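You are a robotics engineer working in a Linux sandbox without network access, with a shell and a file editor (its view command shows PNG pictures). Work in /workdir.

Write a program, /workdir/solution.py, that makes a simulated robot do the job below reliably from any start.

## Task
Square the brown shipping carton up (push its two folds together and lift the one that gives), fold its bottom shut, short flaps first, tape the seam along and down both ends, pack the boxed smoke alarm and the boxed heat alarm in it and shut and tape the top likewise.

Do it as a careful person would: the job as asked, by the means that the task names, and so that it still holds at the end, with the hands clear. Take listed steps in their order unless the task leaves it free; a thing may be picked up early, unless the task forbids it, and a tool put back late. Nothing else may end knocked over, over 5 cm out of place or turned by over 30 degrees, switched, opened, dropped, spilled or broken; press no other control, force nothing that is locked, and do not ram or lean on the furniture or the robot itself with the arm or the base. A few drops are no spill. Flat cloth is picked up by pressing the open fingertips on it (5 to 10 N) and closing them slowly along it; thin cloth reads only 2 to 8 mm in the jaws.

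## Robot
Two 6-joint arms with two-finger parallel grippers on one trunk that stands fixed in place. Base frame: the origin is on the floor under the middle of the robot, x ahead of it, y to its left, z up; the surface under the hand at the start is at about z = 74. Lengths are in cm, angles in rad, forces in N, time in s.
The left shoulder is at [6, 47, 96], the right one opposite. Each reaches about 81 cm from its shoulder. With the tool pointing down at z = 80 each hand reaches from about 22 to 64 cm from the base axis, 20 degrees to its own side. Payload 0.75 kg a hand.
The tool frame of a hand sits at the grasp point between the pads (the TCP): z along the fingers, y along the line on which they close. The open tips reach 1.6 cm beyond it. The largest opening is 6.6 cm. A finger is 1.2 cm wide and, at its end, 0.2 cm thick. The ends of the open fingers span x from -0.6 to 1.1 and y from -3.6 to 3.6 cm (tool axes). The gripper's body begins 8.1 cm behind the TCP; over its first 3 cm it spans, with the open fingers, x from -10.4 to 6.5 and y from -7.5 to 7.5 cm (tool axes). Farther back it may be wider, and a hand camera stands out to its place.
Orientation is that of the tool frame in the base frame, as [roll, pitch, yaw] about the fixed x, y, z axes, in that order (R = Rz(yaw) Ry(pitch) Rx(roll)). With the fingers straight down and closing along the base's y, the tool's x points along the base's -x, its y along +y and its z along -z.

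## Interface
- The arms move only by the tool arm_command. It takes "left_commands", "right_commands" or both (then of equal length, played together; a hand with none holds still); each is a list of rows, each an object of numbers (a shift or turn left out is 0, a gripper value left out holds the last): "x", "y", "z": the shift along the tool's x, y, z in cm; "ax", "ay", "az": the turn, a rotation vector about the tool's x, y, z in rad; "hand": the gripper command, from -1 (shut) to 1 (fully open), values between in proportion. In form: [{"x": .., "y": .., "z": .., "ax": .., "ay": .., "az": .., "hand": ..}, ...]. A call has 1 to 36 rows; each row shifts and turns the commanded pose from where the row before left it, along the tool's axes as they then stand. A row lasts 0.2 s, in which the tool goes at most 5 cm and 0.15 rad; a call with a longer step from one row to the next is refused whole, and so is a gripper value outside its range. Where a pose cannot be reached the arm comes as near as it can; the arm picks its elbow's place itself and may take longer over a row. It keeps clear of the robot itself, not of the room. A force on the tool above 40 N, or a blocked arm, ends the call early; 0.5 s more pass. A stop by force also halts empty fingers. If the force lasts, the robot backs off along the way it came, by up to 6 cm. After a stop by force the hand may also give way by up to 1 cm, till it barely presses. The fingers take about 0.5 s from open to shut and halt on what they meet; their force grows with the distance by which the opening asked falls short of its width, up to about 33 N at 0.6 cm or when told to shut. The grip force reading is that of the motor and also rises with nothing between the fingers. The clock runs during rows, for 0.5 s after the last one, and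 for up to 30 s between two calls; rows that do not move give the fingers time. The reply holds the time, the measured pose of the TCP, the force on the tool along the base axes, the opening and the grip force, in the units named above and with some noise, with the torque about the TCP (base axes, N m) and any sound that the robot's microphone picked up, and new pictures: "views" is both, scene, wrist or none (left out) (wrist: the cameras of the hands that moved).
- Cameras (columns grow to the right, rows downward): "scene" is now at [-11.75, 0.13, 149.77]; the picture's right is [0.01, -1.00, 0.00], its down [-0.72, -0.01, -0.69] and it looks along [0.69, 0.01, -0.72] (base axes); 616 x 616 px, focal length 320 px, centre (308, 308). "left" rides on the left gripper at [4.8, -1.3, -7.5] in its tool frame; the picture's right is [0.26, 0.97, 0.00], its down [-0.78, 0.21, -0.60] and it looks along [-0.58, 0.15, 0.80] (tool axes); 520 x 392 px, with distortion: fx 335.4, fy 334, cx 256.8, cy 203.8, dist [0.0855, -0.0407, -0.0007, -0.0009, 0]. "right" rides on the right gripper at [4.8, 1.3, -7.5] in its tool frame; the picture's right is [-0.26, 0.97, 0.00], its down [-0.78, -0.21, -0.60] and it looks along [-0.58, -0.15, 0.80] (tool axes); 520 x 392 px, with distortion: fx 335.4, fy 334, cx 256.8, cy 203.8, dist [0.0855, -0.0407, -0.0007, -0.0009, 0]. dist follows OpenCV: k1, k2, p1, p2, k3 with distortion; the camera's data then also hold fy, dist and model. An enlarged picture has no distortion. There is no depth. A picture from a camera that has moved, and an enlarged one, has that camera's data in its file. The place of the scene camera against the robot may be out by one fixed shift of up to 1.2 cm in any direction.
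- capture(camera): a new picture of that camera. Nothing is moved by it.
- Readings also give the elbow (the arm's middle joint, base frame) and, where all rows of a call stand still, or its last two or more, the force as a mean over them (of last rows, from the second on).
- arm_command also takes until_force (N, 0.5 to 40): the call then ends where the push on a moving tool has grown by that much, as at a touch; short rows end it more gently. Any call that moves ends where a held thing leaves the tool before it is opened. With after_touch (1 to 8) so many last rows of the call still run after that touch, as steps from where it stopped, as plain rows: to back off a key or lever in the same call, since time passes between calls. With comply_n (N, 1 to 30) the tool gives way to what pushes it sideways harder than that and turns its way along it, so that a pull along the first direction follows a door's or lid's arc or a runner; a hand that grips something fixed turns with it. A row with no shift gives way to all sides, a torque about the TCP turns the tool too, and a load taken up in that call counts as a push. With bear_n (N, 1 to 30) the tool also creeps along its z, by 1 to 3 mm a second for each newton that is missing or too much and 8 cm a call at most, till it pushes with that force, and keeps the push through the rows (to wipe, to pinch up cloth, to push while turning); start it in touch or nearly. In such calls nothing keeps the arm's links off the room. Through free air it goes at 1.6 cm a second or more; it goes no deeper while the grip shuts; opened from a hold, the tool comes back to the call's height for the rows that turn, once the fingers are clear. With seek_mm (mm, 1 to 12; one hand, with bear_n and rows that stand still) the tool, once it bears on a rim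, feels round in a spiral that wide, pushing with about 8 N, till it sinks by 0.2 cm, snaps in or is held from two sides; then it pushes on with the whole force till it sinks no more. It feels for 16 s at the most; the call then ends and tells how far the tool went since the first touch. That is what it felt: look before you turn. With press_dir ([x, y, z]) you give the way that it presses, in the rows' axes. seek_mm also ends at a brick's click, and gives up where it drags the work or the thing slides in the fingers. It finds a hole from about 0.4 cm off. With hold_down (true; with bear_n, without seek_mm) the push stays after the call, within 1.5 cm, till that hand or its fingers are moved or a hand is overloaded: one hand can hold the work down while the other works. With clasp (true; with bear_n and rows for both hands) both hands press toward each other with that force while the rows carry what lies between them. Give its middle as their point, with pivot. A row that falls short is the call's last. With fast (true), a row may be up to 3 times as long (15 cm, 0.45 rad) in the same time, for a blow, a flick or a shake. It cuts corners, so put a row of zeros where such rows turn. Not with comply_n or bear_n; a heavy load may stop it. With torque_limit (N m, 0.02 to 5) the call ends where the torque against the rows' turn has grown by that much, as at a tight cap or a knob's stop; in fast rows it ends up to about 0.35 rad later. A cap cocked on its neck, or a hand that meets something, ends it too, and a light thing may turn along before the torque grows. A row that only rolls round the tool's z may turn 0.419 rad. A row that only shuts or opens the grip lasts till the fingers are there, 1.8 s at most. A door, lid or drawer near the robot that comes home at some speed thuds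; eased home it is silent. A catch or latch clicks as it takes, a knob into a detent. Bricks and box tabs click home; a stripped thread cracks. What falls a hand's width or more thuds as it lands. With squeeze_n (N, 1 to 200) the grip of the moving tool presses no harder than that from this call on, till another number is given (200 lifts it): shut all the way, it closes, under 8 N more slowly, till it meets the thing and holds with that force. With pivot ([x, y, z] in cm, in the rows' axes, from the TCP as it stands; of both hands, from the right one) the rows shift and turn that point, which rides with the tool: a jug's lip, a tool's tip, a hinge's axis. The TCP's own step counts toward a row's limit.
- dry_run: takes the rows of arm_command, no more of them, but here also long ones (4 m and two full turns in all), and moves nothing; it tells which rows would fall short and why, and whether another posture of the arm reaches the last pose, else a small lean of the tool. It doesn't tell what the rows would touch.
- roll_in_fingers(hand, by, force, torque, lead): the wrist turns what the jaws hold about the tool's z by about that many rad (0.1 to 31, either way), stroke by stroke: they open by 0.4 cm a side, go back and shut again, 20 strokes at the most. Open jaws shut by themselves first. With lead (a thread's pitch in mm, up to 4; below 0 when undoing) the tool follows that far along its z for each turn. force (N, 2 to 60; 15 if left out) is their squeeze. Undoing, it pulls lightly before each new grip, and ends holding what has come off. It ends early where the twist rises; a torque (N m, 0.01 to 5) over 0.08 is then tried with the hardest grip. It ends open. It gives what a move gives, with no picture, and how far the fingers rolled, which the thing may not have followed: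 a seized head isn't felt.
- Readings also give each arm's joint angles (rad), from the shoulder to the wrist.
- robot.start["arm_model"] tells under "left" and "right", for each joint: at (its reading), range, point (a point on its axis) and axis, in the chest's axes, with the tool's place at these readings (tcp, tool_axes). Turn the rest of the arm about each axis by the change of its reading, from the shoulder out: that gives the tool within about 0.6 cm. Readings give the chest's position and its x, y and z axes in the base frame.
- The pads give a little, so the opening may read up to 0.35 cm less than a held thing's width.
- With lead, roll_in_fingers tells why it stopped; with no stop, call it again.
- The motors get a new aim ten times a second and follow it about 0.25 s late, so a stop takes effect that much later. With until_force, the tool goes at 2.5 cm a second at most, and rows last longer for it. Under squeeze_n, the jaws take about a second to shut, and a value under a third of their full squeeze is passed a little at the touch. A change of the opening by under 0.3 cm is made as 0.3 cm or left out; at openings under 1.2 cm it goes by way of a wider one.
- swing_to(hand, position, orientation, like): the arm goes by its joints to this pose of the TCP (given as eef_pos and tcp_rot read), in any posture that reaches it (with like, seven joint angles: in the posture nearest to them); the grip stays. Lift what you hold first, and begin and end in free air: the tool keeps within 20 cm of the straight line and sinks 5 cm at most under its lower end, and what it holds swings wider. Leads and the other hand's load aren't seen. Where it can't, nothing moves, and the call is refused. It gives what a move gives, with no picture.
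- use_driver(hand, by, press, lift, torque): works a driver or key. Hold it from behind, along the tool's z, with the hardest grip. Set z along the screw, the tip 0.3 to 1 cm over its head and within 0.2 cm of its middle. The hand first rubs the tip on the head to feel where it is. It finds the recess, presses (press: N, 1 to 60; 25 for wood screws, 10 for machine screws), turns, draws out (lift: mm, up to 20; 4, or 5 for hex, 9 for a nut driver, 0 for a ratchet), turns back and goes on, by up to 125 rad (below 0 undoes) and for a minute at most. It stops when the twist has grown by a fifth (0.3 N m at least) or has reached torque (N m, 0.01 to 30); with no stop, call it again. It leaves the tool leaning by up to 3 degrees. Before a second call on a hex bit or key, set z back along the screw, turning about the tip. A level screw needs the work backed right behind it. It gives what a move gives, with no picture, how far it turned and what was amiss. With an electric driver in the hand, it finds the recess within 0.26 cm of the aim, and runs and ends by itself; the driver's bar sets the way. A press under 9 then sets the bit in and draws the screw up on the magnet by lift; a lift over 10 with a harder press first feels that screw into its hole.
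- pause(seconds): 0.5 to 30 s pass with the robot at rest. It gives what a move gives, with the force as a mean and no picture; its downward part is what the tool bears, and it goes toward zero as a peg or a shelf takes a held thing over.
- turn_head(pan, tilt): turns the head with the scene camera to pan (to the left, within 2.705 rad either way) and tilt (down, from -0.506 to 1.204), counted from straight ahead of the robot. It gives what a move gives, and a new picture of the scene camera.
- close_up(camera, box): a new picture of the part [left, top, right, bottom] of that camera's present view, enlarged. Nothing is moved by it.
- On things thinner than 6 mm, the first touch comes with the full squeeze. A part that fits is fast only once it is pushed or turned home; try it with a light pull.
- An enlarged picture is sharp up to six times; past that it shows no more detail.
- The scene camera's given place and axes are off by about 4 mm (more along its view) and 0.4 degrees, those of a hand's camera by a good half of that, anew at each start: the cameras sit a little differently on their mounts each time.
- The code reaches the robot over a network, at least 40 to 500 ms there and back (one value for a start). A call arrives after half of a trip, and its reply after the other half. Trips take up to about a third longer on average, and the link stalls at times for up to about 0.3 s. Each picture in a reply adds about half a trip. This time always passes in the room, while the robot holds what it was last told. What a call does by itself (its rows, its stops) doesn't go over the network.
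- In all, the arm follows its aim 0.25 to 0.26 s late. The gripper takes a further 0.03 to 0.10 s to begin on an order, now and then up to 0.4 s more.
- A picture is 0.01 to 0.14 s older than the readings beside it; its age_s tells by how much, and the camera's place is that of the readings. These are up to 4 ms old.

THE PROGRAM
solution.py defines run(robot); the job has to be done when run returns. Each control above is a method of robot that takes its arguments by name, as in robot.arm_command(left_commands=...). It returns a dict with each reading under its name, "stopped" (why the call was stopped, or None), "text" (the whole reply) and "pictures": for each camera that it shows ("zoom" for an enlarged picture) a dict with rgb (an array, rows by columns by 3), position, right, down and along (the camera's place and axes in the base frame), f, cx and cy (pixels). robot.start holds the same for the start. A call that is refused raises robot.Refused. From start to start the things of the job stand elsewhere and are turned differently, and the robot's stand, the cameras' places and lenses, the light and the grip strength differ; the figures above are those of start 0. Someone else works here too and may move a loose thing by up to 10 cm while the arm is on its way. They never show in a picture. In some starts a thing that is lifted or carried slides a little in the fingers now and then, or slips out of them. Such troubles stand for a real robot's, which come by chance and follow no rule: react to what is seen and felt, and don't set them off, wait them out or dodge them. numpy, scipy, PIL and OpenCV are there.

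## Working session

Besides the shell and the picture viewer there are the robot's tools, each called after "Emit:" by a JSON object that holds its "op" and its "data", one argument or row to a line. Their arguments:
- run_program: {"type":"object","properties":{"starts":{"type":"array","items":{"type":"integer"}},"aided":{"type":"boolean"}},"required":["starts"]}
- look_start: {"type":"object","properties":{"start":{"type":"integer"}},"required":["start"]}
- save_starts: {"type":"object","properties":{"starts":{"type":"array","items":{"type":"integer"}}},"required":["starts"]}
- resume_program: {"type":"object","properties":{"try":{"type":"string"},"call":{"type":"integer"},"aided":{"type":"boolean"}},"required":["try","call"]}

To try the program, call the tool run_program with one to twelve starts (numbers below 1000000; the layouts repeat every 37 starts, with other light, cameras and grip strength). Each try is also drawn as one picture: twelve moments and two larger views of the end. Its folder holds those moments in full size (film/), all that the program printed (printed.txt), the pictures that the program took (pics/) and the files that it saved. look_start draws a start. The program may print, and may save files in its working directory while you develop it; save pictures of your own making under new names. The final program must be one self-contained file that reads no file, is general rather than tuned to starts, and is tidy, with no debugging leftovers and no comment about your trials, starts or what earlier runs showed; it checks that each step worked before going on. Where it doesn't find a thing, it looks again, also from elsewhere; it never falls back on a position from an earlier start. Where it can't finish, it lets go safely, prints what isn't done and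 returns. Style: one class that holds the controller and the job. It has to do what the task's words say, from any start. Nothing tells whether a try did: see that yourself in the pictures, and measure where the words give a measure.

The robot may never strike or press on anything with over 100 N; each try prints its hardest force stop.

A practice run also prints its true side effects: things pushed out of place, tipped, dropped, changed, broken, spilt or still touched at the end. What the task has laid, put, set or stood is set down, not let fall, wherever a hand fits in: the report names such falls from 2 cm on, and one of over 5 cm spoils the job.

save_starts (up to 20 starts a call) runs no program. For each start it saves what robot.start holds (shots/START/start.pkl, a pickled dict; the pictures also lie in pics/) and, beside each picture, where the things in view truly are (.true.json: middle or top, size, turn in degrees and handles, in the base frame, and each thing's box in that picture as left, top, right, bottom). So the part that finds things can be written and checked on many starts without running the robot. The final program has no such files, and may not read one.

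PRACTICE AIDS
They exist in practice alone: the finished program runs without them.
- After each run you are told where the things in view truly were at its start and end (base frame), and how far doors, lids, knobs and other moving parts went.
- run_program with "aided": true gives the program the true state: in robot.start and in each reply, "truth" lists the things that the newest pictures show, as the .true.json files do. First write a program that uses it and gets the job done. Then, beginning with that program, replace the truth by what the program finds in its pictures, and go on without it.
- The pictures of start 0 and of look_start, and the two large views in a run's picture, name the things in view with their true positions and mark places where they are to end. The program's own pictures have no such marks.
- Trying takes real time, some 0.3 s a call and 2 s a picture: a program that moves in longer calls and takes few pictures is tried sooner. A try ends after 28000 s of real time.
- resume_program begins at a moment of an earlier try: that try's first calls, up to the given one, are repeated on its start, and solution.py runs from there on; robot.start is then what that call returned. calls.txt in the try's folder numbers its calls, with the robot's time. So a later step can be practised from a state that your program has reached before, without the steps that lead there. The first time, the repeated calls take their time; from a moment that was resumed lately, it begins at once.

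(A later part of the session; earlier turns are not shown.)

```bash
cd /workdir; ls; wc -l src/*.py; cat x8.py
```

```text
__pycache__
build.py
cart.py
col.py
col2.py
dopt.py
e1.py
e10.py
e11.py
e12.py
e13.py
e14.py
e15.py
e16.py
e17.py
e18.py
e19.py
e2.py
e20.py
e21.py
e22.py
e23.py
e24.py
e3.py
e4.py
e5.py
e6.py
e7.py
e8.py
e9.py
e9b.py
ed.py
fake.py
final_129.py
fitk.py
geo.py
grid.py
hv.py
k1.py
k10.py
k11.py
k12.py
k13.py
k2.py
k3.py
k4.py
k5.py
k6.py
k7.py
k8.py
k9.py
lg.py
lib.py
m.png
m2.png
maps.py
mk.sh
mont.py
o0.txt
o1.txt
p1.py
p2.py
pics
rl.py
runs
shots
side.py
sl.py
solution.py
src
st.py
st2.py
start0
t1.py
t2.py
t3.py
t4.py
t5.py
tab.py
tips.pkl
v10.py
v11.py
v12.py
v13.py
v14.py
v15.py
v16.py
v17.py
v18.py
v19.py
v2.py
v20.py
v21.py
v22.py
v23.py
v24.py
v25.py
v26.py
v3.py
v4.py
v5.py
v6.py
v7.py
v8.py
v9.py
vc.py
vc2.py
vs.py
vt.py
x.py
x1.py
x2.py
x3.py
x4.py
x5.py
x6.py
x7.py
x8.py
x_clasp.py
x_topple.py
xpic.py
  216 src/a_head.py
   39 src/b_things.py
  202 src/b_vision.py
  291 src/c_motion.py
  154 src/d_see.py
  811 src/e_job.py
  122 src/z_dev.py
 1835 total
def custom(job):
    job.get_ready()
    job.persist(job.park_boxes); 
    tube, _ = job.find_tube()
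    job.drag_flat(tube, 2, Place(vec(38, -4, TABLE), 0))
    home = job.gun_home
    for x, y, yaw in ((36, -51, 5), (34.5, -47, 15), (37, -56, -10), (38, -50, 5)):
        job.gun_home = Place(vec(x, y, TABLE), yaw)
        try: job.relay_gun(job.find_gun(), 1)
        except Trouble as t: log('LAYING FAILED', t, loud=True); job.clear_hands()
        job.gun_home = home
        g = job.find_gun(); log('lies', g, job.within_reach(g), loud=True)
        job.persist(job.tidy_gun)
        log('back', job.find_gun(), home, loud=True)
```

```bash
cd /workdir; cat src/a_head.py src/b_things.py
```

```text
"""Erects a flat shipping carton, tapes its bottom, packs two boxed alarms and tapes its top.

Lengths are in cm, forces in N and angles in degrees, except for joint angles (rad).
A carton's frame has y along the seam, z up, and its origin in the middle of the
opening that faces up, level with the hinges of the short flaps.
"""
import re
from contextlib import suppress
from functools import partial
from itertools import cycle, product, takewhile
from typing import NamedTuple, Optional

import cv2
import numpy as np
from numpy.lib.stride_tricks import sliding_window_view
from scipy.optimize import least_squares, minimize
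from scipy.spatial.transform import Rotation

SIDE = {"left": 1, "right": -1}
OTHER = {"left": "right", "right": "left"}
UP = np.array([0.0, 0.0, 1.0])
DOWN = np.diag([-1.0, 1.0, -1.0])  # fingers down, closing along y


class Trouble(Exception):
    """A step of the job did not work."""


def vec(*values):
    return np.array(values, float)


def unit(v):
    return v / np.linalg.norm(v)


def turn(rotvec):
    return Rotation.from_rotvec(rotvec).as_matrix()


def rotvec(rot):
    return Rotation.from_matrix(rot).as_rotvec()


def rx(angle):
    return turn([np.radians(angle), 0, 0])


def ry(angle):
    return turn([0, np.radians(angle), 0])


def rz(angle):
    return turn([0, 0, np.radians(angle)])


def sin(angle):
    return np.sin(np.radians(angle))


def cos(angle):
    return np.cos(np.radians(angle))


def wrap(angle, period=360):
    return (angle + period / 2) % period - period / 2


class Place(NamedTuple):
    """An upright frame."""
    origin: np.ndarray
    yaw: float

    @property
    def rot(self):
        return rz(self.yaw)

    def at(self, x, y, z):
        return self.origin + self.rot @ vec(x, y, z)

    def local(self, point):
        return (point - self.origin) @ self.rot

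    def raised(self, height):
        return Place(self.origin + height * UP, self.yaw)

    def level(self, z):
        return self.raised(z - self.origin[2])

    def toward(self, other, share):
        return Place(self.origin + share * (other.origin - self.origin),
                     self.yaw + share * (other.yaw - self.yaw))

    def distance(self, other):
        return np.linalg.norm((other.origin - self.origin)[:2])


class Frame(NamedTuple):
    """The frame of a thing that need not be upright."""
    origin: np.ndarray
    rot: np.ndarray

    @classmethod
    def held(cls, pose, grasp):
        """From the pose of the tool, and from its pose in the thing's frame."""
        rot = pose.rot @ grasp.rot.T
        return cls(pose.pos - rot @ grasp.pos, rot)

    def local(self, point):
        return (point - self.origin) @ self.rot


# ---------------------------------------------------------------------------- the arms

SHOULDER = {"left": vec(6, 47, 96), "right": vec(6, -47, 96)}
JOINT_SIGN = {"left": vec(-1, 1, 1, -1, 1, -1), "right": np.ones(6)}
JOINT_LOW = vec(-3.054, -1.815, 0.035, -3.054, 0.1, -3.054)  # the wrist bends one way only
JOINT_HIGH = vec(3.054, 1.221, 3.106, 3.054, 2.199, 3.054)
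UPPER_ARM, FOREARM, HAND = vec(5.96, 0, 30), 30.0, 19.98
STIFFNESS = vec(74, 270, 280, 74, 160, 11)  # N m / rad
FRICTION = vec(2.8, 0.6, 7.1, 3.8, 4.5, 2.6) / 1000  # rad by which a moving joint trails
SHOULDER_FRICTION = 0.029  # more of it, per metre that the hand reaches out
SAG = 9.2  # weight of the hand that the controller does not make up for
OPEN = 6.6


def forward(hand, q):
    """TCP position, tool axes and Jacobian (m, rad) at the joint angles q."""
    upper = turn([0, 0, q[0]]) @ turn([0, q[1], 0])
    lower = upper @ turn([0, q[2], 0])
    rolled = lower @ turn([0, 0, q[3]])
    rot = rolled @ turn([0, q[4], 0]) @ turn([0, 0, q[5]])
    elbow = SHOULDER[hand] + upper @ UPPER_ARM
    wrist = elbow + FOREARM * lower[:, 2]
    tcp = wrist + HAND * rot[:, 2]
    axes = np.array([UP, upper[:, 1], upper[:, 1], lower[:, 2], rolled[:, 1], rot[:, 2]])
    pivots = np.array([SHOULDER[hand]] * 2 + [elbow] + [wrist] * 3)
    return tcp, rot, np.vstack([np.cross(axes, tcp - pivots).T / 100, axes.T])


def inverse(hand, pos, rot):
    """Joint angles for a pose; out of reach, the arm is stretched toward it."""
    wrist = pos - HAND * rot[:, 2] - SHOULDER[hand]
    upper, offset = np.linalg.norm(UPPER_ARM), np.arctan2(UPPER_ARM[0], UPPER_ARM[2])
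    bend = np.arccos(np.clip((wrist @ wrist - upper ** 2 - FOREARM ** 2) / (2 * upper * FOREARM), -1, 1))
    waist = np.arctan2(wrist[1], wrist[0])
    shoulder = (np.arctan2(np.hypot(*wrist[:2]), wrist[2]) - offset
                - np.arctan2(FOREARM * np.sin(bend), upper + FOREARM * np.cos(bend)))
    rest = (turn([0, 0, waist]) @ turn([0, shoulder + bend + offset, 0])).T @ rot
    return vec(waist, shoulder, bend + offset, np.arctan2(rest[1, 2], rest[0, 2]),
               np.arccos(np.clip(rest[2, 2], -1, 1)), np.arctan2(rest[2, 1], -rest[2, 0]))


class Aim(NamedTuple):
    """A pose of the TCP, the opening, and the force and torque (N m) to exert there."""
    pos: np.ndarray
    rot: np.ndarray
    jaw: Optional[float] = None
    wrench: np.ndarray = np.zeros(6)

    @classmethod
    def touching(cls, point, rot, tip, jaw=None, force=(0, 0, 0)):
        """Puts the tool's point `tip` at `point` and pushes there with `force`."""
        lever = rot @ tip
        return cls(point - lever, rot, jaw, np.r_[force, np.cross(lever, force) / 100])

    def shifted(self, shift):
        return self._replace(pos=self.pos + shift)

    def slack(self):
        return self._replace(wrench=np.zeros(6))

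    def toward(self, other, share):
        return Aim(self.pos + share * (other.pos - self.pos),
                   self.rot @ turn(share * rotvec(self.rot.T @ other.rot)), other.jaw,
                   self.wrench + share * (other.wrench - self.wrench))

    def steps_to(self, other, shift, angle):
        """How many rows it takes to the other aim, with the push changing gently, too."""
        return max(1, int(np.ceil(max(np.linalg.norm(other.pos - self.pos) / shift,
                                      np.linalg.norm(rotvec(self.rot.T @ other.rot)) / angle,
                                      np.linalg.norm((other.wrench - self.wrench)[:3]) / 4))))


def offset_pose(hand, pose, offset):
    """Where the tool is if the joints stand that far from those of the pose."""
    return Aim(*forward(hand, inverse(hand, pose.pos, pose.rot) + offset)[:2])


def joint_margin(hand, aims):
    """How far (rad) the arm keeps from its limits and from being stretched along these aims."""
    q = np.array([inverse(hand, aim.pos, aim.rot) for aim in aims])
    if len(q) > 1 and np.abs(np.diff(q, axis=0)).max() > np.pi:
        return -1.0
    return min((q - JOINT_LOW).min(), (JOINT_HIGH - q).min(), q[:, 2].min() - 0.3)


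def hand_outline(jaw):
    """Points on the outside of the gripper, in its tool frame."""
    points = []
    for share in np.linspace(0, 1, 5):
        half, thick, z = 0.6 + 2.3 * share, 0.2 + 2.5 * share, 1.6 - 6.2 * share
        points += [(x * half, y * (jaw / 2 + t), z) for x in (-1, 1) for y in (-1, 1) for t in (0, thick)]
    for xs, ys, zs in (((-2, 2), (-7.5, -4, 0, 4, 7.5), (-7.3, -9.8)), ((2, 6.3), (-2.5, 2.5), (-6.8, -9)),
                       ((-11.5, -8, -4), (-2.7, 2.7), (-9.7, -13.8)), ((-4, 3), (-3.5, 3.5), (-16, -23))):
        points += [(x, y, z) for x in xs for y in ys for z in zs]
    return np.array(points, float)


def leaning(hand, lean, roll=0, forward_lean=0):
    """Tool axes that lean toward the hand's own side; at roll 0 they close along x, camera below."""
    side = SIDE[hand]
    return ry(forward_lean) @ rx(-side * lean) @ rz(-side * (90 + roll)) @ DOWN


HOME = {hand: Aim(vec(30, side * 40, 112), leaning(hand, 20, -60)) for hand, side in SIDE.items()}

# ---------------------------------------------------------------------------- the things

TABLE, DECK, DECK_EDGE = 74.0, 83.3, 18.3  # the deck is the plate that carries the arms
DECK_BLOCK = Place(vec(DECK_EDGE - 25, 0, TABLE), 0), vec(50, 140, DECK - TABLE)
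WRIST_ROOM = 21.2, -64.5  # a low right wrist is clear of the robot's body beyond this x, or beyond this y
BOARD = 0.35
LENGTH, WIDTH, HEIGHT, FLAP = 24.0, 17.0, 12.6, 8.6  # of the carton, inside
END, FLANK = LENGTH / 2 + BOARD, WIDTH / 2 + BOARD  # outer faces, from its middle
FLAT = LENGTH + WIDTH
TUBE = HEIGHT + 2 * FLAP - 0.2
AJAR = 11  # the angle to which the short walls spring back once the flat carton has been broken open
HINGES = {"bottom": TABLE + 20.85, "top": TABLE + 12.43}  # of the short flaps, with that end up
CLASPS = {"bottom": (TABLE + TUBE / 2, 0, OPEN), "top": (TABLE + 9.3, -90, 4.4)}  # z, pitch and opening of the hands
WORK, TAPING = Place(vec(37.5, -5, TABLE), 0), Place(vec(37.5, -14.5, TABLE), 49)  # where both arms get at it
BOX, BAND = vec(10.4, 5.2, 10.4), 2.2  # the narrow faces are coloured, and a band at the top of the broad ones
SLOTS = vec(-6, -3, DECK), vec(7, -3, DECK)  # where the boxes wait
TIPPING = (3.4, 2.6), (2.5, 6.5), (1.5, 9.7), (1.5, 8.5), (-1, 8.3)  # the way of the fingers that stand a fallen box up
BOX_WEIGHT, GUN_WEIGHT = 1.7, 4.0
BOXES = {"smoke alarm": "red", "heat alarm": "blue"}

# The gun's frame: x from the handle to the roller, z along the roller; it travels toward -y.
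GUN_MIDDLE, GUN_ROLLER = vec(0, 0, 2.9), vec(14.3, -5.15, 2.95)
ROLLER, TAIL = 1.05, -4.7  # its radius, and its height at the ends of a strip
HANDLE = 2.2  # as the jaws read it
GUN_TIP, GUN_SPAN = 15.3, 28.3  # its x, and its distance from where the end of the handle is gripped
GUN_GIVE = 0.2  # cm by which the roller yields to each newton, unseen by the joints
GUN_GRASP = Aim(vec(-4.2, -1.69, 2.7), ry(-45) @ DOWN @ rz(180))
GUN_LANE = Place(vec(42, -43, TABLE), 22)  # free table beside the carton, where the gun can do no harm if it falls
GUN_SAG = 8  # by which it turns in the pads, until its handle lies against the palm

TIP = vec(0, 0, 1.6)
UPPER_CORNER, LOWER_CORNER = vec(-0.6, 0, 1.6), vec(0.6, 0, 1.6)  # of a leaning hand's tips


def clearance(points, place, size):
    """Distance of points from a cuboid that stands on `place`."""
    outside = np.abs(place.local(points) - size[2] / 2 * UP) - size / 2
    return (np.linalg.norm(np.maximum(outside, 0), axis=1) + np.minimum(outside.max(axis=1), 0)).min()
```

```bash
cd /workdir; cat src/b_vision.py src/c_motion.py
```

```text
# ---------------------------------------------------------------------------- seeing
# A shape is a function of the camera's place in the thing's own frame. It gives, for each
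# colour, the convex solids of that colour as sets of points.

def cuboid(xs, ys, zs):
    return np.array(list(product(xs, ys, zs)), float)


SHUT_FINGERS = np.vstack([cuboid((-0.35, 0.35), (-0.1, 0.1), [1.6]), cuboid((-1.5, 1.5), (-1.35, 1.35), [-1.5])])

BOX_SPOTS = np.vstack([cuboid(range(-14, 18, 2), range(-24, 24, 2), [DECK]),
                       cuboid(range(20, 72, 2), range(-44, 42, 2), [TABLE])])
GUN_SPOTS = cuboid(range(20, 64, 2), range(-80, -20, 2), [TABLE])

HAND_VIEW = [0, 0, 520, 392]  # all of a hand camera's picture
SEEN_TIP = vec(0, 0, 1.25)  # where a picture shows them to end
CAMERA_PLAY = vec(0.8, 0.8, 0.8, 0.006, 0.006, 0.006)  # how far the camera may be off (cm, rad) ...
JOINT_PLAY = np.radians([0.5, 0.3, 0.4, 2, 2, 2])  # ... and the joints
# Where the fingertips are shown: x, distance to either side, z, lean and forward lean.
POSTURES = ((28, 30, 102, 0, 10), (26, 14, 94, 0, 25), (34, 12, 96, 0, 15), (36, 6, 92, 45, -5),
            (38, 8, 94, 50, -15), (26, 6, 98, 60, 20), (26, 26, 102, 60, 25), (38, 28, 92, 40, 35),
            (36, 30, 94, 35, -20), (26, 30, 102, 25, -10))


def box_shape(colour, band):
    x, y, z = BOX / vec(2, 2, 1)

    def shape(eye):
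        sides = [cuboid([end], (-y, y), (0, z)) for end in (-x, x) if eye[0] / end > 1]
        return {colour: [cuboid((-x, x), (-y, y), (z - band, z))] + sides}
    return shape


def fallen_box_shape(colour):
    """A box on one of its broad faces, its top toward y."""
    x, z, y = BOX / vec(2, 1, 2)

    def shape(eye):
        sides = [cuboid([end], (-y, y), (0, z)) for end in (-x, x) if eye[0] / end > 1]
        sides += [cuboid((-x, x), [end], (0, z)) for end in (-y, y) if eye[1] / end > 1]
        return {colour: [cuboid((-x, x), (y - BAND, y), [z])] + sides, "white": [cuboid((-x, x), (-y, y - BAND), [z])]}
    return shape


def cylinder(x, y, radius, zs):
    return np.array([(x + radius * cos(a), y + radius * sin(a), z) for z in zs for a in range(0, 360, 15)])


def gun_shape(eye):
    handle = np.array([(x, -1.69 + 1.2 * cos(a), 2.9 + 1.8 * sin(a)) for x in (-15.35, -2.2) for a in range(0, 360, 30)])
    roll, roller = cylinder(3.8, 0.92, 5.35, (0.55, 5.35)), cylinder(*GUN_ROLLER[:2], 1.1, (0.55, 5.35))
    if abs(unit(eye)[2]) < 0.3:  # edge on
        return {"handle": [handle], "tape": [np.vstack([roll, roller])]}
    return {"handle": [handle], "roll": [roll]}


def flipped_gun_shape(eye):
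    """The gun upside down, with its side plate over the roll."""
    shape = {colour: [solid * vec(1, -1, -1) + 2 * GUN_MIDDLE for solid in solids] for colour, solids in gun_shape(UP).items()}
    return {**shape, "white": [np.array([(14, 5, 5.7), (6.2, -2.4, 5.7), (-3.5, -1.8, 5.7), (-3.5, 3.6, 5.7)])]}


def tube_shape(eye, angle):
    """The carton lying on a long wall, its short walls at that angle; flat, it has its middle at the origin."""
    angle = np.clip(angle, 0, 135)
    wall, out = WIDTH * vec(cos(angle), sin(angle)), BOARD * vec(-sin(angle), cos(angle))
    left, right, lift = vec(0, BOARD), vec(LENGTH, BOARD), vec(0, BOARD)
    section = [left - lift, right - lift, right - out, right + wall - out,
               right + wall + lift, left + wall + lift, left + wall + out, left + out]
    return {"card": [np.array([(x, FLAT / 2 - across, z) for across, z in section for x in (-TUBE / 2, TUBE / 2)])]}


def carton_shape(eye, bend, hinges):
    """The standing carton, its upper long flaps bent inward by that angle."""
    bend = np.clip(bend, -25, 90)
    rim = FLANK - FLAP * sin(bend)
    return {"card": [np.vstack([cuboid((-FLANK, FLANK), (-END, END), (TABLE - hinges, 1.2 * BOARD)),
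                                cuboid((-rim, rim), (BOARD - END, END - BOARD), [BOARD + FLAP * cos(bend)])])]}


def tints(rgb):
    """Brightness, redness and yellowness of each pixel; shadows change only the first."""
    red, green, blue = cv2.split(np.log(cv2.GaussianBlur(rgb.astype(np.float32), (0, 0), 0.9) + 4))
    return np.dstack([np.maximum(red, blue), red - green, green - blue])


class View:
    """A picture from a camera whose place and axes are put right by `correction`."""

    def __init__(self, picture, correction, table_tint=np.zeros(3)):
        self.picture, self.tint = picture, tints(picture["rgb"]) - table_tint.astype(np.float32)
        self.correct(correction)
        light, red, yellow = cv2.split(self.tint)
        grey = np.clip(-5 * (red + yellow + 0.1), 0, 1) * (red > -0.35)
        doubt = 1 - grey * np.clip(0.1 - light, 0.6, 0.9)  # grey may be the robot, in front of the thing
        deck = self.mask([cuboid((0, DECK_EDGE), (-70, 70), [DECK])], 0, light.shape[::-1])
        glare = np.where(yellow < -0.12, np.interp(light, [-1.2, -0.3, 0.2], [-1, 0, 0.2]), -1)

        def evidence(excess):
            excess = np.clip(excess, -1, 1)
            return np.where(excess < 0, excess * doubt, excess)

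        is_red, is_tape = (red - 0.6 * yellow - 0.3) / 0.15, np.minimum(yellow - 0.22, red - 0.15) / 0.06
        is_card = np.minimum((red + 0.6 * yellow - 0.06) / 0.03, -is_red)
        self.evidence = {"card": np.where(deck, -0.1, evidence(is_card)),
                         "red": np.maximum(evidence(is_red), glare),
                         "blue": np.maximum(evidence((-red - 0.38) / 0.1), glare),
                         "white": np.minimum(2 * grey - 1, np.clip(5 * (light + 0.6), -1, 1)),
                         "handle": evidence(is_red),
                         "tape": evidence(is_tape),
                         "roll": evidence(np.maximum(is_red, is_tape)),
                         "dark": np.clip(np.minimum(-5 * (light + 0.95), 8 * (red + 0.4)), -1, 1)}

    def correct(self, correction):
        self.position = self.picture["position"] + correction[:3]
        self.axes = turn(correction[3:]) @ np.array([self.picture[axis] for axis in ("right", "down", "along")])

    def pixels(self, points):
        seen = (points - self.position) @ self.axes.T
        return self.picture["f"] * seen[..., :2] / seen[..., 2:] + vec(self.picture["cx"], self.picture["cy"])

    def scale(self, point):
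        """Pixels to the centimetre at that point."""
        return self.picture["f"] / ((point - self.position) @ self.axes[2])

    def sample(self, layer, points):
        columns, rows = np.clip(self.pixels(points), 0, vec(*layer.shape[1::-1]) - 1).astype(int).T
        return layer[rows, columns]

    def mask(self, solids, corner, size):
        mask = np.zeros(size[::-1], np.uint8)
        for solid in solids:
            pixels = np.clip(self.pixels(solid) - corner - 0.5, -1e4, 1e4)
            outline = cv2.convexHull(np.round(16 * pixels).astype(np.int32))
            cv2.fillConvexPoly(mask, outline, 1, shift=4)
        return mask

    def cover(self, shape, place, *form):
        """The evidence within a shape's outline, roughly in square centimetres and as a share of it."""
        total, area, rot = 0.0, 1.0, place.rot
        for colour, solids in shape(place.local(self.position), *form).items():
            layer, solids = self.evidence[colour], [place.origin + solid @ rot.T for solid in solids]
            pixels = self.pixels(np.vstack(solids))
            low = np.clip(pixels.min(axis=0).astype(int) - 1, 0, np.array(layer.shape[::-1]) - 1)
            high = np.clip(pixels.max(axis=0).astype(int) + 2, low + 1, layer.shape[::-1])
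            mask = self.mask(solids, low, high - low)
            total += float((layer[low[1]:high[1], low[0]:high[0]] * mask).sum())
            area += cv2.countNonZero(mask)
        return total * ((self.position[2] - TABLE) / self.picture["f"]) ** 2, total / area

    def climb(self, shape, posed, count):
        """The values near zero at which `posed` puts the shape over the most evidence."""
        values = np.zeros(count)
        for size in (2, -0.6, 0.3):
            simplex = values + size * np.eye(count + 1, count, -1)
            values = minimize(lambda values: -self.cover(shape, *posed(values))[0], values, method="Nelder-Mead",
                              options={"initial_simplex": simplex, "xatol": 0.03, "fatol": 0.3}).x
        return values

    def fit(self, shape, guess, *form):
        """The best place near the guess and the best form, and their share of evidence."""
        def posed(values):
            return (Place(guess.at(*values[:2], 0), guess.yaw + 4 * values[2]), *(form + 4 * values[3:]))

        best = posed(self.climb(shape, posed, 3 + len(form)))
        return (*best, self.cover(shape, *best)[1])

    def fit_grasp(self, shape, pose, grasp):
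        """How a thing sits between pads that close along its y, and the share of evidence."""
        def slid(values):
            return Aim(grasp.pos + vec(values[0], 0, values[1]), ry(3 * values[2]) @ grasp.rot)

        best = slid(self.climb(shape, lambda values: [Frame.held(pose, slid(values))], 3))
        return best, self.cover(shape, Frame.held(pose, best))[1]

    def search(self, shape, spots, yaws, forms):
        """The likeliest place and form of a shape whose first solid is over one of the spots."""
        guesses = []
        for form in forms:
            colour, solids = next(iter(shape(UP, *form).items()))
            middle = solids[0].mean(axis=0)
            layer = cv2.dilate(self.evidence[colour], np.ones((5, 5)))
            guesses += [(Place(spot - rz(yaw) @ (middle * vec(1, 1, 0)), yaw), *form) for yaw in yaws
                        for spot in spots[self.sample(layer, spots + middle[2] * UP) > 0.5]]
        guesses = sorted(guesses, key=lambda guess: -self.cover(shape, *guess)[0])[:5]
        fits = [self.fit(shape, *guess)[:-1] for guess in guesses]
        return max(fits, key=lambda fit: self.cover(shape, *fit)[0], default=None)

    def fingertips(self, pose):
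        """The pixel at which the tips of a hand's shut fingers are seen, and how clearly."""
        tip = pose.pos + pose.rot @ TIP
        radius, reach = (int(size * self.scale(tip)) for size in (1.6, 3.5))
        corner = self.pixels(tip).astype(int) - radius
        disc = cv2.circle(np.zeros((2 * radius + 1,) * 2, np.float32), (radius, radius), radius, 1, -1)
        fingers = self.mask([pose.pos + SHUT_FINGERS @ pose.rot.T], corner, disc.shape)
        template = disc * (fingers - fingers[disc > 0].mean()).astype(np.float32)
        window = cv2.getRectSubPix(self.evidence["dark"], (2 * (radius + reach) + 1,) * 2,
                                   tuple(map(float, corner + radius)))
        _, match, _, found = cv2.minMaxLoc(cv2.matchTemplate(window, template, cv2.TM_CCORR))
        return self.pixels(tip) + found - reach, match / np.abs(template).sum()


class CartonPacker:
    """The controller of both arms, and the job."""

    def __init__(self, robot):
        self.robot = robot
        self.reply = robot.start
        self.aim, self.commanded, self.loaded, self.heading, self.trim = {}, {}, {}, {}, {}
        self.jaw = {hand: None for hand in SIDE}
        self.correction = np.zeros(6)  # of the scene camera: a shift and a turn
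        self.offset = {hand: np.zeros(6) for hand in SIDE}  # of the joints, from what they read
        self.table_tint = np.zeros(3)
        self.overview = None
        self.gripping, self.put_back = None, None  # the hand that has a box or the gun, and how to be rid of it
        self.seen = {}  # the shape and place of each thing when it was last found
        self.carton = None
        self.unpacked = list(BOXES)
        self.astray = set()  # the things that were reached for and not set down
        self.bands = dict.fromkeys(BOXES, BAND)  # none shows at the top of a box that stands on a side
        self.gun_home, self.gun_grasp = None, GUN_GRASP
        self.rises = cycle((0.78, 0.68, 0.86, 0.6))  # heights at which to try the right fold
        self.heard = []
        self.taped = set()  # the ends that have had a whole strip
        for hand in SIDE:
            self.restart_from(hand, self.reading(hand))

    # ------------------------------------------------------------------------ motion

    def reading(self, hand):
        rot = Rotation.from_euler("xyz", self.reply[hand + "_tcp_rot"]).as_matrix()
        return Aim(np.array(self.reply[hand + "_eef_pos"], float), rot)

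    def measured(self, hand):
        return offset_pose(hand, self.reading(hand), self.offset[hand])

    def tool_point(self, hand, tip):
        pose = self.measured(hand)
        return pose.pos + pose.rot @ tip

    def miss(self, hand):
        """How far the hand reads off its aim."""
        return self.measured(hand).pos - self.aim[hand].pos

    def opening(self, hand):
        return self.reply[hand + "_gripper_width"]

    def restart_from(self, hand, pose):
        self.commanded[hand], self.aim[hand] = pose, offset_pose(hand, pose, self.offset[hand])
        self.loaded[hand] = inverse(hand, pose.pos, pose.rot) + self.offset[hand]
        self.heading[hand], self.trim[hand] = np.zeros(6), np.zeros(6)

    def command_for(self, hand, aim):
        """The pose to command so that the soft, sticky joints come to rest at the aim."""
        q = inverse(hand, aim.pos, aim.rot)
        pos, rot, jacobian = forward(hand, q)
        if np.linalg.norm(pos - aim.pos) > 1.5:
            raise Trouble(f"the {hand} hand cannot reach {aim.pos.round()}")
        lever = jacobian.T @ np.r_[UP, np.cross(-0.1 * rot[:, 2], UP)]
        loaded = q + (jacobian.T @ aim.wrench + SAG * lever) / STIFFNESS
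        self.heading[hand] = np.clip(self.heading[hand] + (loaded - self.loaded[hand]) / 0.002, -1, 1)
        self.loaded[hand] = loaded
        friction = FRICTION + SHOULDER_FRICTION * abs(lever[1]) * np.eye(6)[1]
        q = loaded + friction * self.heading[hand] + self.trim[hand] - self.offset[hand]
        low = JOINT_LOW + vec(0, 0, 0.22, 0, -0.1, 0)
        return Aim(*forward(hand, np.clip(q, low + 0.01, JOINT_HIGH - 0.01))[:2], aim.jaw)

    def play(self, steps):
        """Runs one row per aim; `steps` has a list of equal length for each moving hand."""
        hands = list(steps)
        poses, sources = [[self.commanded[hand] for hand in hands]], []
        for index, aims in enumerate(zip(*steps.values())):
            before, after = poses[-1], [self.command_for(hand, aim) for hand, aim in zip(hands, aims)]
            parts = max(a.steps_to(b, 4.9, 0.145) for a, b in zip(before, after))
            poses += [[a.toward(b, (i + 1) / parts) for a, b in zip(before, after)] for i in range(parts)]
            sources += [index] * parts
        for first in range(0, len(sources), 36):
            chunk = poses[first:first + 37]
            self.reply = self.robot.arm_command(**{
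                hand + "_commands": [self.row(hand, a[i], b[i]) for a, b in zip(chunk, chunk[1:])]
                for i, hand in enumerate(hands)})
            self.heard += re.findall("rip|snap", "".join(re.findall("heard:.*", self.reply["text"])))
            if self.reply["stopped"] or "out of reach" in self.reply["text"]:
                row = re.search(r"row (\d+)", self.reply["stopped"] or "")
                done = sources[min(first + int(row.group(1)), len(sources) - 1)] if row else 0
                rest = {hand: aims[done:] for hand, aims in steps.items()}
                return self.after_stop(rest)
            self.commanded.update(zip(hands, chunk[-1]))
        self.aim.update({hand: aims[-1] for hand, aims in steps.items()})

    def after_stop(self, rest):
        """Goes on if the jaws merely lost touch with something that they were pushing."""
        reason, aims = self.reply["stopped"], dict(self.aim)
        for hand in SIDE if reason else rest:
            self.restart_from(hand, self.reading(hand))
            self.jaw[hand] = None
        if not reason or "left the tool" not in reason:
            raise Trouble(reason or "a pose was out of reach")
        if self.gripping and f"({self.gripping} hand)" in reason:
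            self.gripping = None
            raise Trouble("a thing slipped out of the fingers")
        count = len(next(iter(rest.values())))
        self.play({hand: rest.get(hand, [aims[hand]] * count) for hand in SIDE})

    def row(self, hand, before, after):
        values = np.r_[(after.pos - before.pos) @ before.rot, rotvec(before.rot.T @ after.rot)]
        row = dict(zip(("x", "y", "z", "ax", "ay", "az"), values.tolist()))
        if after.jaw is not None and after.jaw != self.jaw[hand]:
            self.jaw[hand] = after.jaw
            row["hand"] = 2 * after.jaw / OPEN - 1
        return row

    def move(self, speed=3.0, **ways):
        """Takes hands in straight lines, side by side, through an aim or a list of aims each."""
        ways = {hand: [self.aim[hand]] + (way if isinstance(way, list) else [way]) for hand, way in ways.items()}
        steps = {hand: [] for hand in ways}
        for leg in range(1, min(map(len, ways.values()))):
            count = max(way[leg - 1].steps_to(way[leg], speed, 0.04 + 0.03 * speed) for way in ways.values())
            for hand, way in ways.items():
                steps[hand] += [way[leg - 1].toward(way[leg], (i + 1) / count) for i in range(count)]
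        self.play(steps)

    def move_both(self, pairs, speed=3.0):
        self.move(speed, **{hand: [pair[hand] for pair in pairs] for hand in pairs[0]})

    def travel(self, **goals):
        """Takes hands by their joints to far poses, never lower than the line from start to goal."""
        ends = {hand: [inverse(hand, aim.pos, aim.rot) for aim in (self.aim[hand], goal)]
                for hand, goal in goals.items()}
        count = 2 + int(max((np.abs(b - a) * vec(15, 13, 11, 8, 8, 7.5)).max() for a, b in ends.values()))
        outline, shares, steps = hand_outline(OPEN), np.linspace(0, 1, count + 1), {}
        for hand, (start, end) in ends.items():
            poses = [forward(hand, start + share * (end - start))[:2] for share in shares]
            lows = np.array([pos[2] + (outline @ rot[2]).min() for pos, rot in poses])
            lifts = np.maximum(lows[0] + shares * (lows[-1] - lows[0]) - lows, 0)
            steps[hand] = [self.aim[hand].toward(goals[hand], share)._replace(pos=pos + lift * UP, rot=rot)
                           for share, (pos, rot), lift in zip(shares, poses, lifts)][1:]
        self.play(steps)

    def settle(self, *hands, limit=1.7):
        """Trims the commands until hands in free air read what they are aimed at."""
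        self.check_arrival(*hands, limit=limit)
        for _ in range(3):
            off = [hand for hand in hands if np.linalg.norm(self.miss(hand)) > 0.15]
            if not off:
                return
            for hand in off:
                aim, pose = self.aim[hand], self.measured(hand)
                error = inverse(hand, aim.pos, aim.rot) - inverse(hand, pose.pos, pose.rot)
                self.trim[hand] = np.clip(self.trim[hand] + 0.8 * error, -0.04, 0.04)
                self.heading[hand] = np.where(np.abs(error) > 0.0015, np.sign(error), self.heading[hand])
            self.play({hand: [self.aim[hand]] for hand in off})

    def check_arrival(self, *hands, limit=1.7):
        for hand in hands:
            self.note("q arrival", np.linalg.norm(self.miss(hand)), self.miss(hand))
            if np.linalg.norm(self.miss(hand)) > limit:
                raise Trouble(f"the {hand} hand ran into something")

    def felt(self, hand):
        """The force on the hand beyond the one it is aimed to exert, judged by how its joints are bent."""
        aim, pose = self.aim[hand], self.measured(hand)
        q = inverse(hand, pose.pos, pose.rot)
        bent = q - inverse(hand, aim.pos, aim.rot)
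        return np.linalg.lstsq(forward(hand, q)[2][:3].T / STIFFNESS[:, None], bent, rcond=None)[0]

    def touch_down(self, *hands):
        """Lowers hands until both their motors and their lag tell of a touch, and aims them at where they rest."""
        def rests(hand):
            force = self.reply[hand + "_force"][2]
            return force > friction.setdefault(hand, force) + 2.5 and (self.felt(hand)[2] > 5 or self.miss(hand)[2] > 0.45)

        free, friction = hands, {}
        for _ in range(18):
            self.move(0.11, **{hand: self.aim[hand].shifted(-0.2 * UP) for hand in free})
            self.note("q down", *[np.r_[self.tool_point(hand, TIP)[2], self.miss(hand)[2], self.felt(hand)[2], self.reply[hand + "_force"][2]] for hand in hands])
            free = [hand for hand in free if not rests(hand)]
            if not free:
                self.aim.update({hand: self.aim[hand].shifted(self.miss(hand)[2] * UP) for hand in hands})
                return
        raise Trouble("a hand found nothing to rest on")

    def grip(self, hand, width, put_back):
        self.play({hand: [self.aim[hand]._replace(jaw=0)] * 3})
        if abs(self.opening(hand) - width) > 0.6:
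            raise Trouble(f"the {hand} hand missed what it was to take")
        self.gripping, self.put_back = hand, put_back

    def release(self, hand, jaw=OPEN):
        self.gripping = None
        self.play({hand: [self.aim[hand]._replace(jaw=jaw)] * 3})

    def lift(self, height, *hands):
        """Takes the push off and then raises hands straight up from where they are."""
        relaxed = {hand: self.aim[hand].slack()._replace(pos=self.measured(hand).pos) for hand in hands}
        self.move(2.0, **{hand: [aim, aim.shifted(height * UP)] for hand, aim in relaxed.items()})

    def drag(self, name, start, goal, contacts, hover):
        """Slides a thing under open fingertips; `contacts` has each hand's point and axes in the thing's frame."""
        def pressing(place, heights, press=0.0):
            aims = {}
            for (hand, (spot, rot)), height in zip(contacts.items(), np.broadcast_to(heights, len(contacts))):
                pull = 0.4 * unit(goal.at(*spot) - start.at(*spot) + 0.01)
                aims[hand] = Aim.touching(place.at(*spot) + height * UP, place.rot @ rot, LOWER_CORNER, OPEN,
                                          press * (pull - UP))
            return aims

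        self.travel(**pressing(start, 14))
        self.move(**pressing(start, hover))
        self.settle(*contacts)
        self.confirm(name)
        self.move(0.5, **pressing(start, 0.6))
        self.touch_down(*contacts)
        levels = [min(self.aim[hand].pos[2] - aim.pos[2], 0.1) for hand, aim in pressing(start, 0).items()]
        self.move_both([pressing(start.toward(goal, share), levels, 9) for share in np.linspace(0, 1, 5)], 1.2)
        self.lift(16, *contacts)
        self.go_home(*contacts)

    def clasp(self, name, clasping, way, squeeze):
        """Carries a thing between both hands; `clasping` gives their aims for a stage of the way, a gap and a push."""
        def raised(stage, gap, height):
            return {hand: aim.shifted(height * UP) for hand, aim in clasping(stage, gap).items()}

        first, last = way[0], way[-1]
        self.travel(**raised(first, 5, 16))
        self.move(**raised(first, 4.5, 10))
        self.confirm(name)
        self.move(2.0, **clasping(first, 3))
        self.settle(*SIDE)
        self.confirm(name)
        self.move_both([clasping(first)] + [clasping(stage, 0, squeeze) for stage in way], 1.2)
        self.note("clasped")
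        self.move_both([clasping(last), clasping(last, 3)], 1.0)
        self.move(**raised(last, 6, 16))
        self.go_home(*SIDE)

    def swing(self, hand, pose):
        """Takes a hand in free air to a pose by the robot's own means, after which its command is known exactly."""
        joints = np.insert(inverse(hand, pose.pos, pose.rot) * JOINT_SIGN[hand], 2, 0)
        self.reply = self.robot.swing_to(hand=hand, position=pose.pos.tolist(), like=joints.tolist(),
                                         orientation=Rotation.from_matrix(pose.rot).as_euler("xyz").tolist())
        self.restart_from(hand, pose)

    def go_home(self, *hands):
        for hand in hands:
            self.trim[hand] = np.zeros(6)
        self.travel(**{hand: HOME[hand] for hand in hands})

    def rise(self, hand, pose, level):
        """Takes a hand up from a pose to that level, or as far as its arm reaches."""
        way = [pose.shifted(height * UP) for height in np.arange(0, max(level - pose.pos[2], 5), 2)]
        with suppress(Trouble):
            self.move(2.5, **{hand: way[:1] + list(takewhile(lambda aim: joint_margin(hand, [aim]) > -0.05, way))})

    def retreat(self, hand):
        """Lets go of whatever a hand touches and takes it out of the way."""
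        self.trim[hand] = np.zeros(6)
        eased = self.measured(hand).shifted(0.3 * UP)
        opened = eased._replace(jaw=min(self.opening(hand) + 2.5, OPEN))
        backed = opened.shifted(-3 * opened.rot[:, 2])
        for aims in ([eased, eased, opened, opened], [backed]):
            with suppress(Trouble):
                self.move(2.0, **{hand: aims})
        self.rise(hand, backed, 110)
        try:
            self.go_home(hand)
        except Trouble:
            self.swing(hand, HOME[hand])

    def clear_hands(self):
        """Puts back what is held and takes both hands out of the way."""
        holder = self.gripping
        if holder and self.opening(holder) > 1:
            self.rise(holder, self.measured(holder), 118)
            self.retreat(OTHER[holder])
            with suppress(Trouble):
                self.put_back()
        self.gripping = None
        for hand in SIDE:
            if np.linalg.norm(self.measured(hand).pos - HOME[hand].pos) > 3:
                self.retreat(hand)

    def persist(self, action, *args, tries=4):
        """Does something that begins by looking, and begins it again if it goes wrong."""
        for _ in range(tries - 1):
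            try:
                return action(*args)
            except Trouble as trouble:
                self.note("retry", action.__name__, trouble, loud=True)
                self.clear_hands()
        return action(*args)
```

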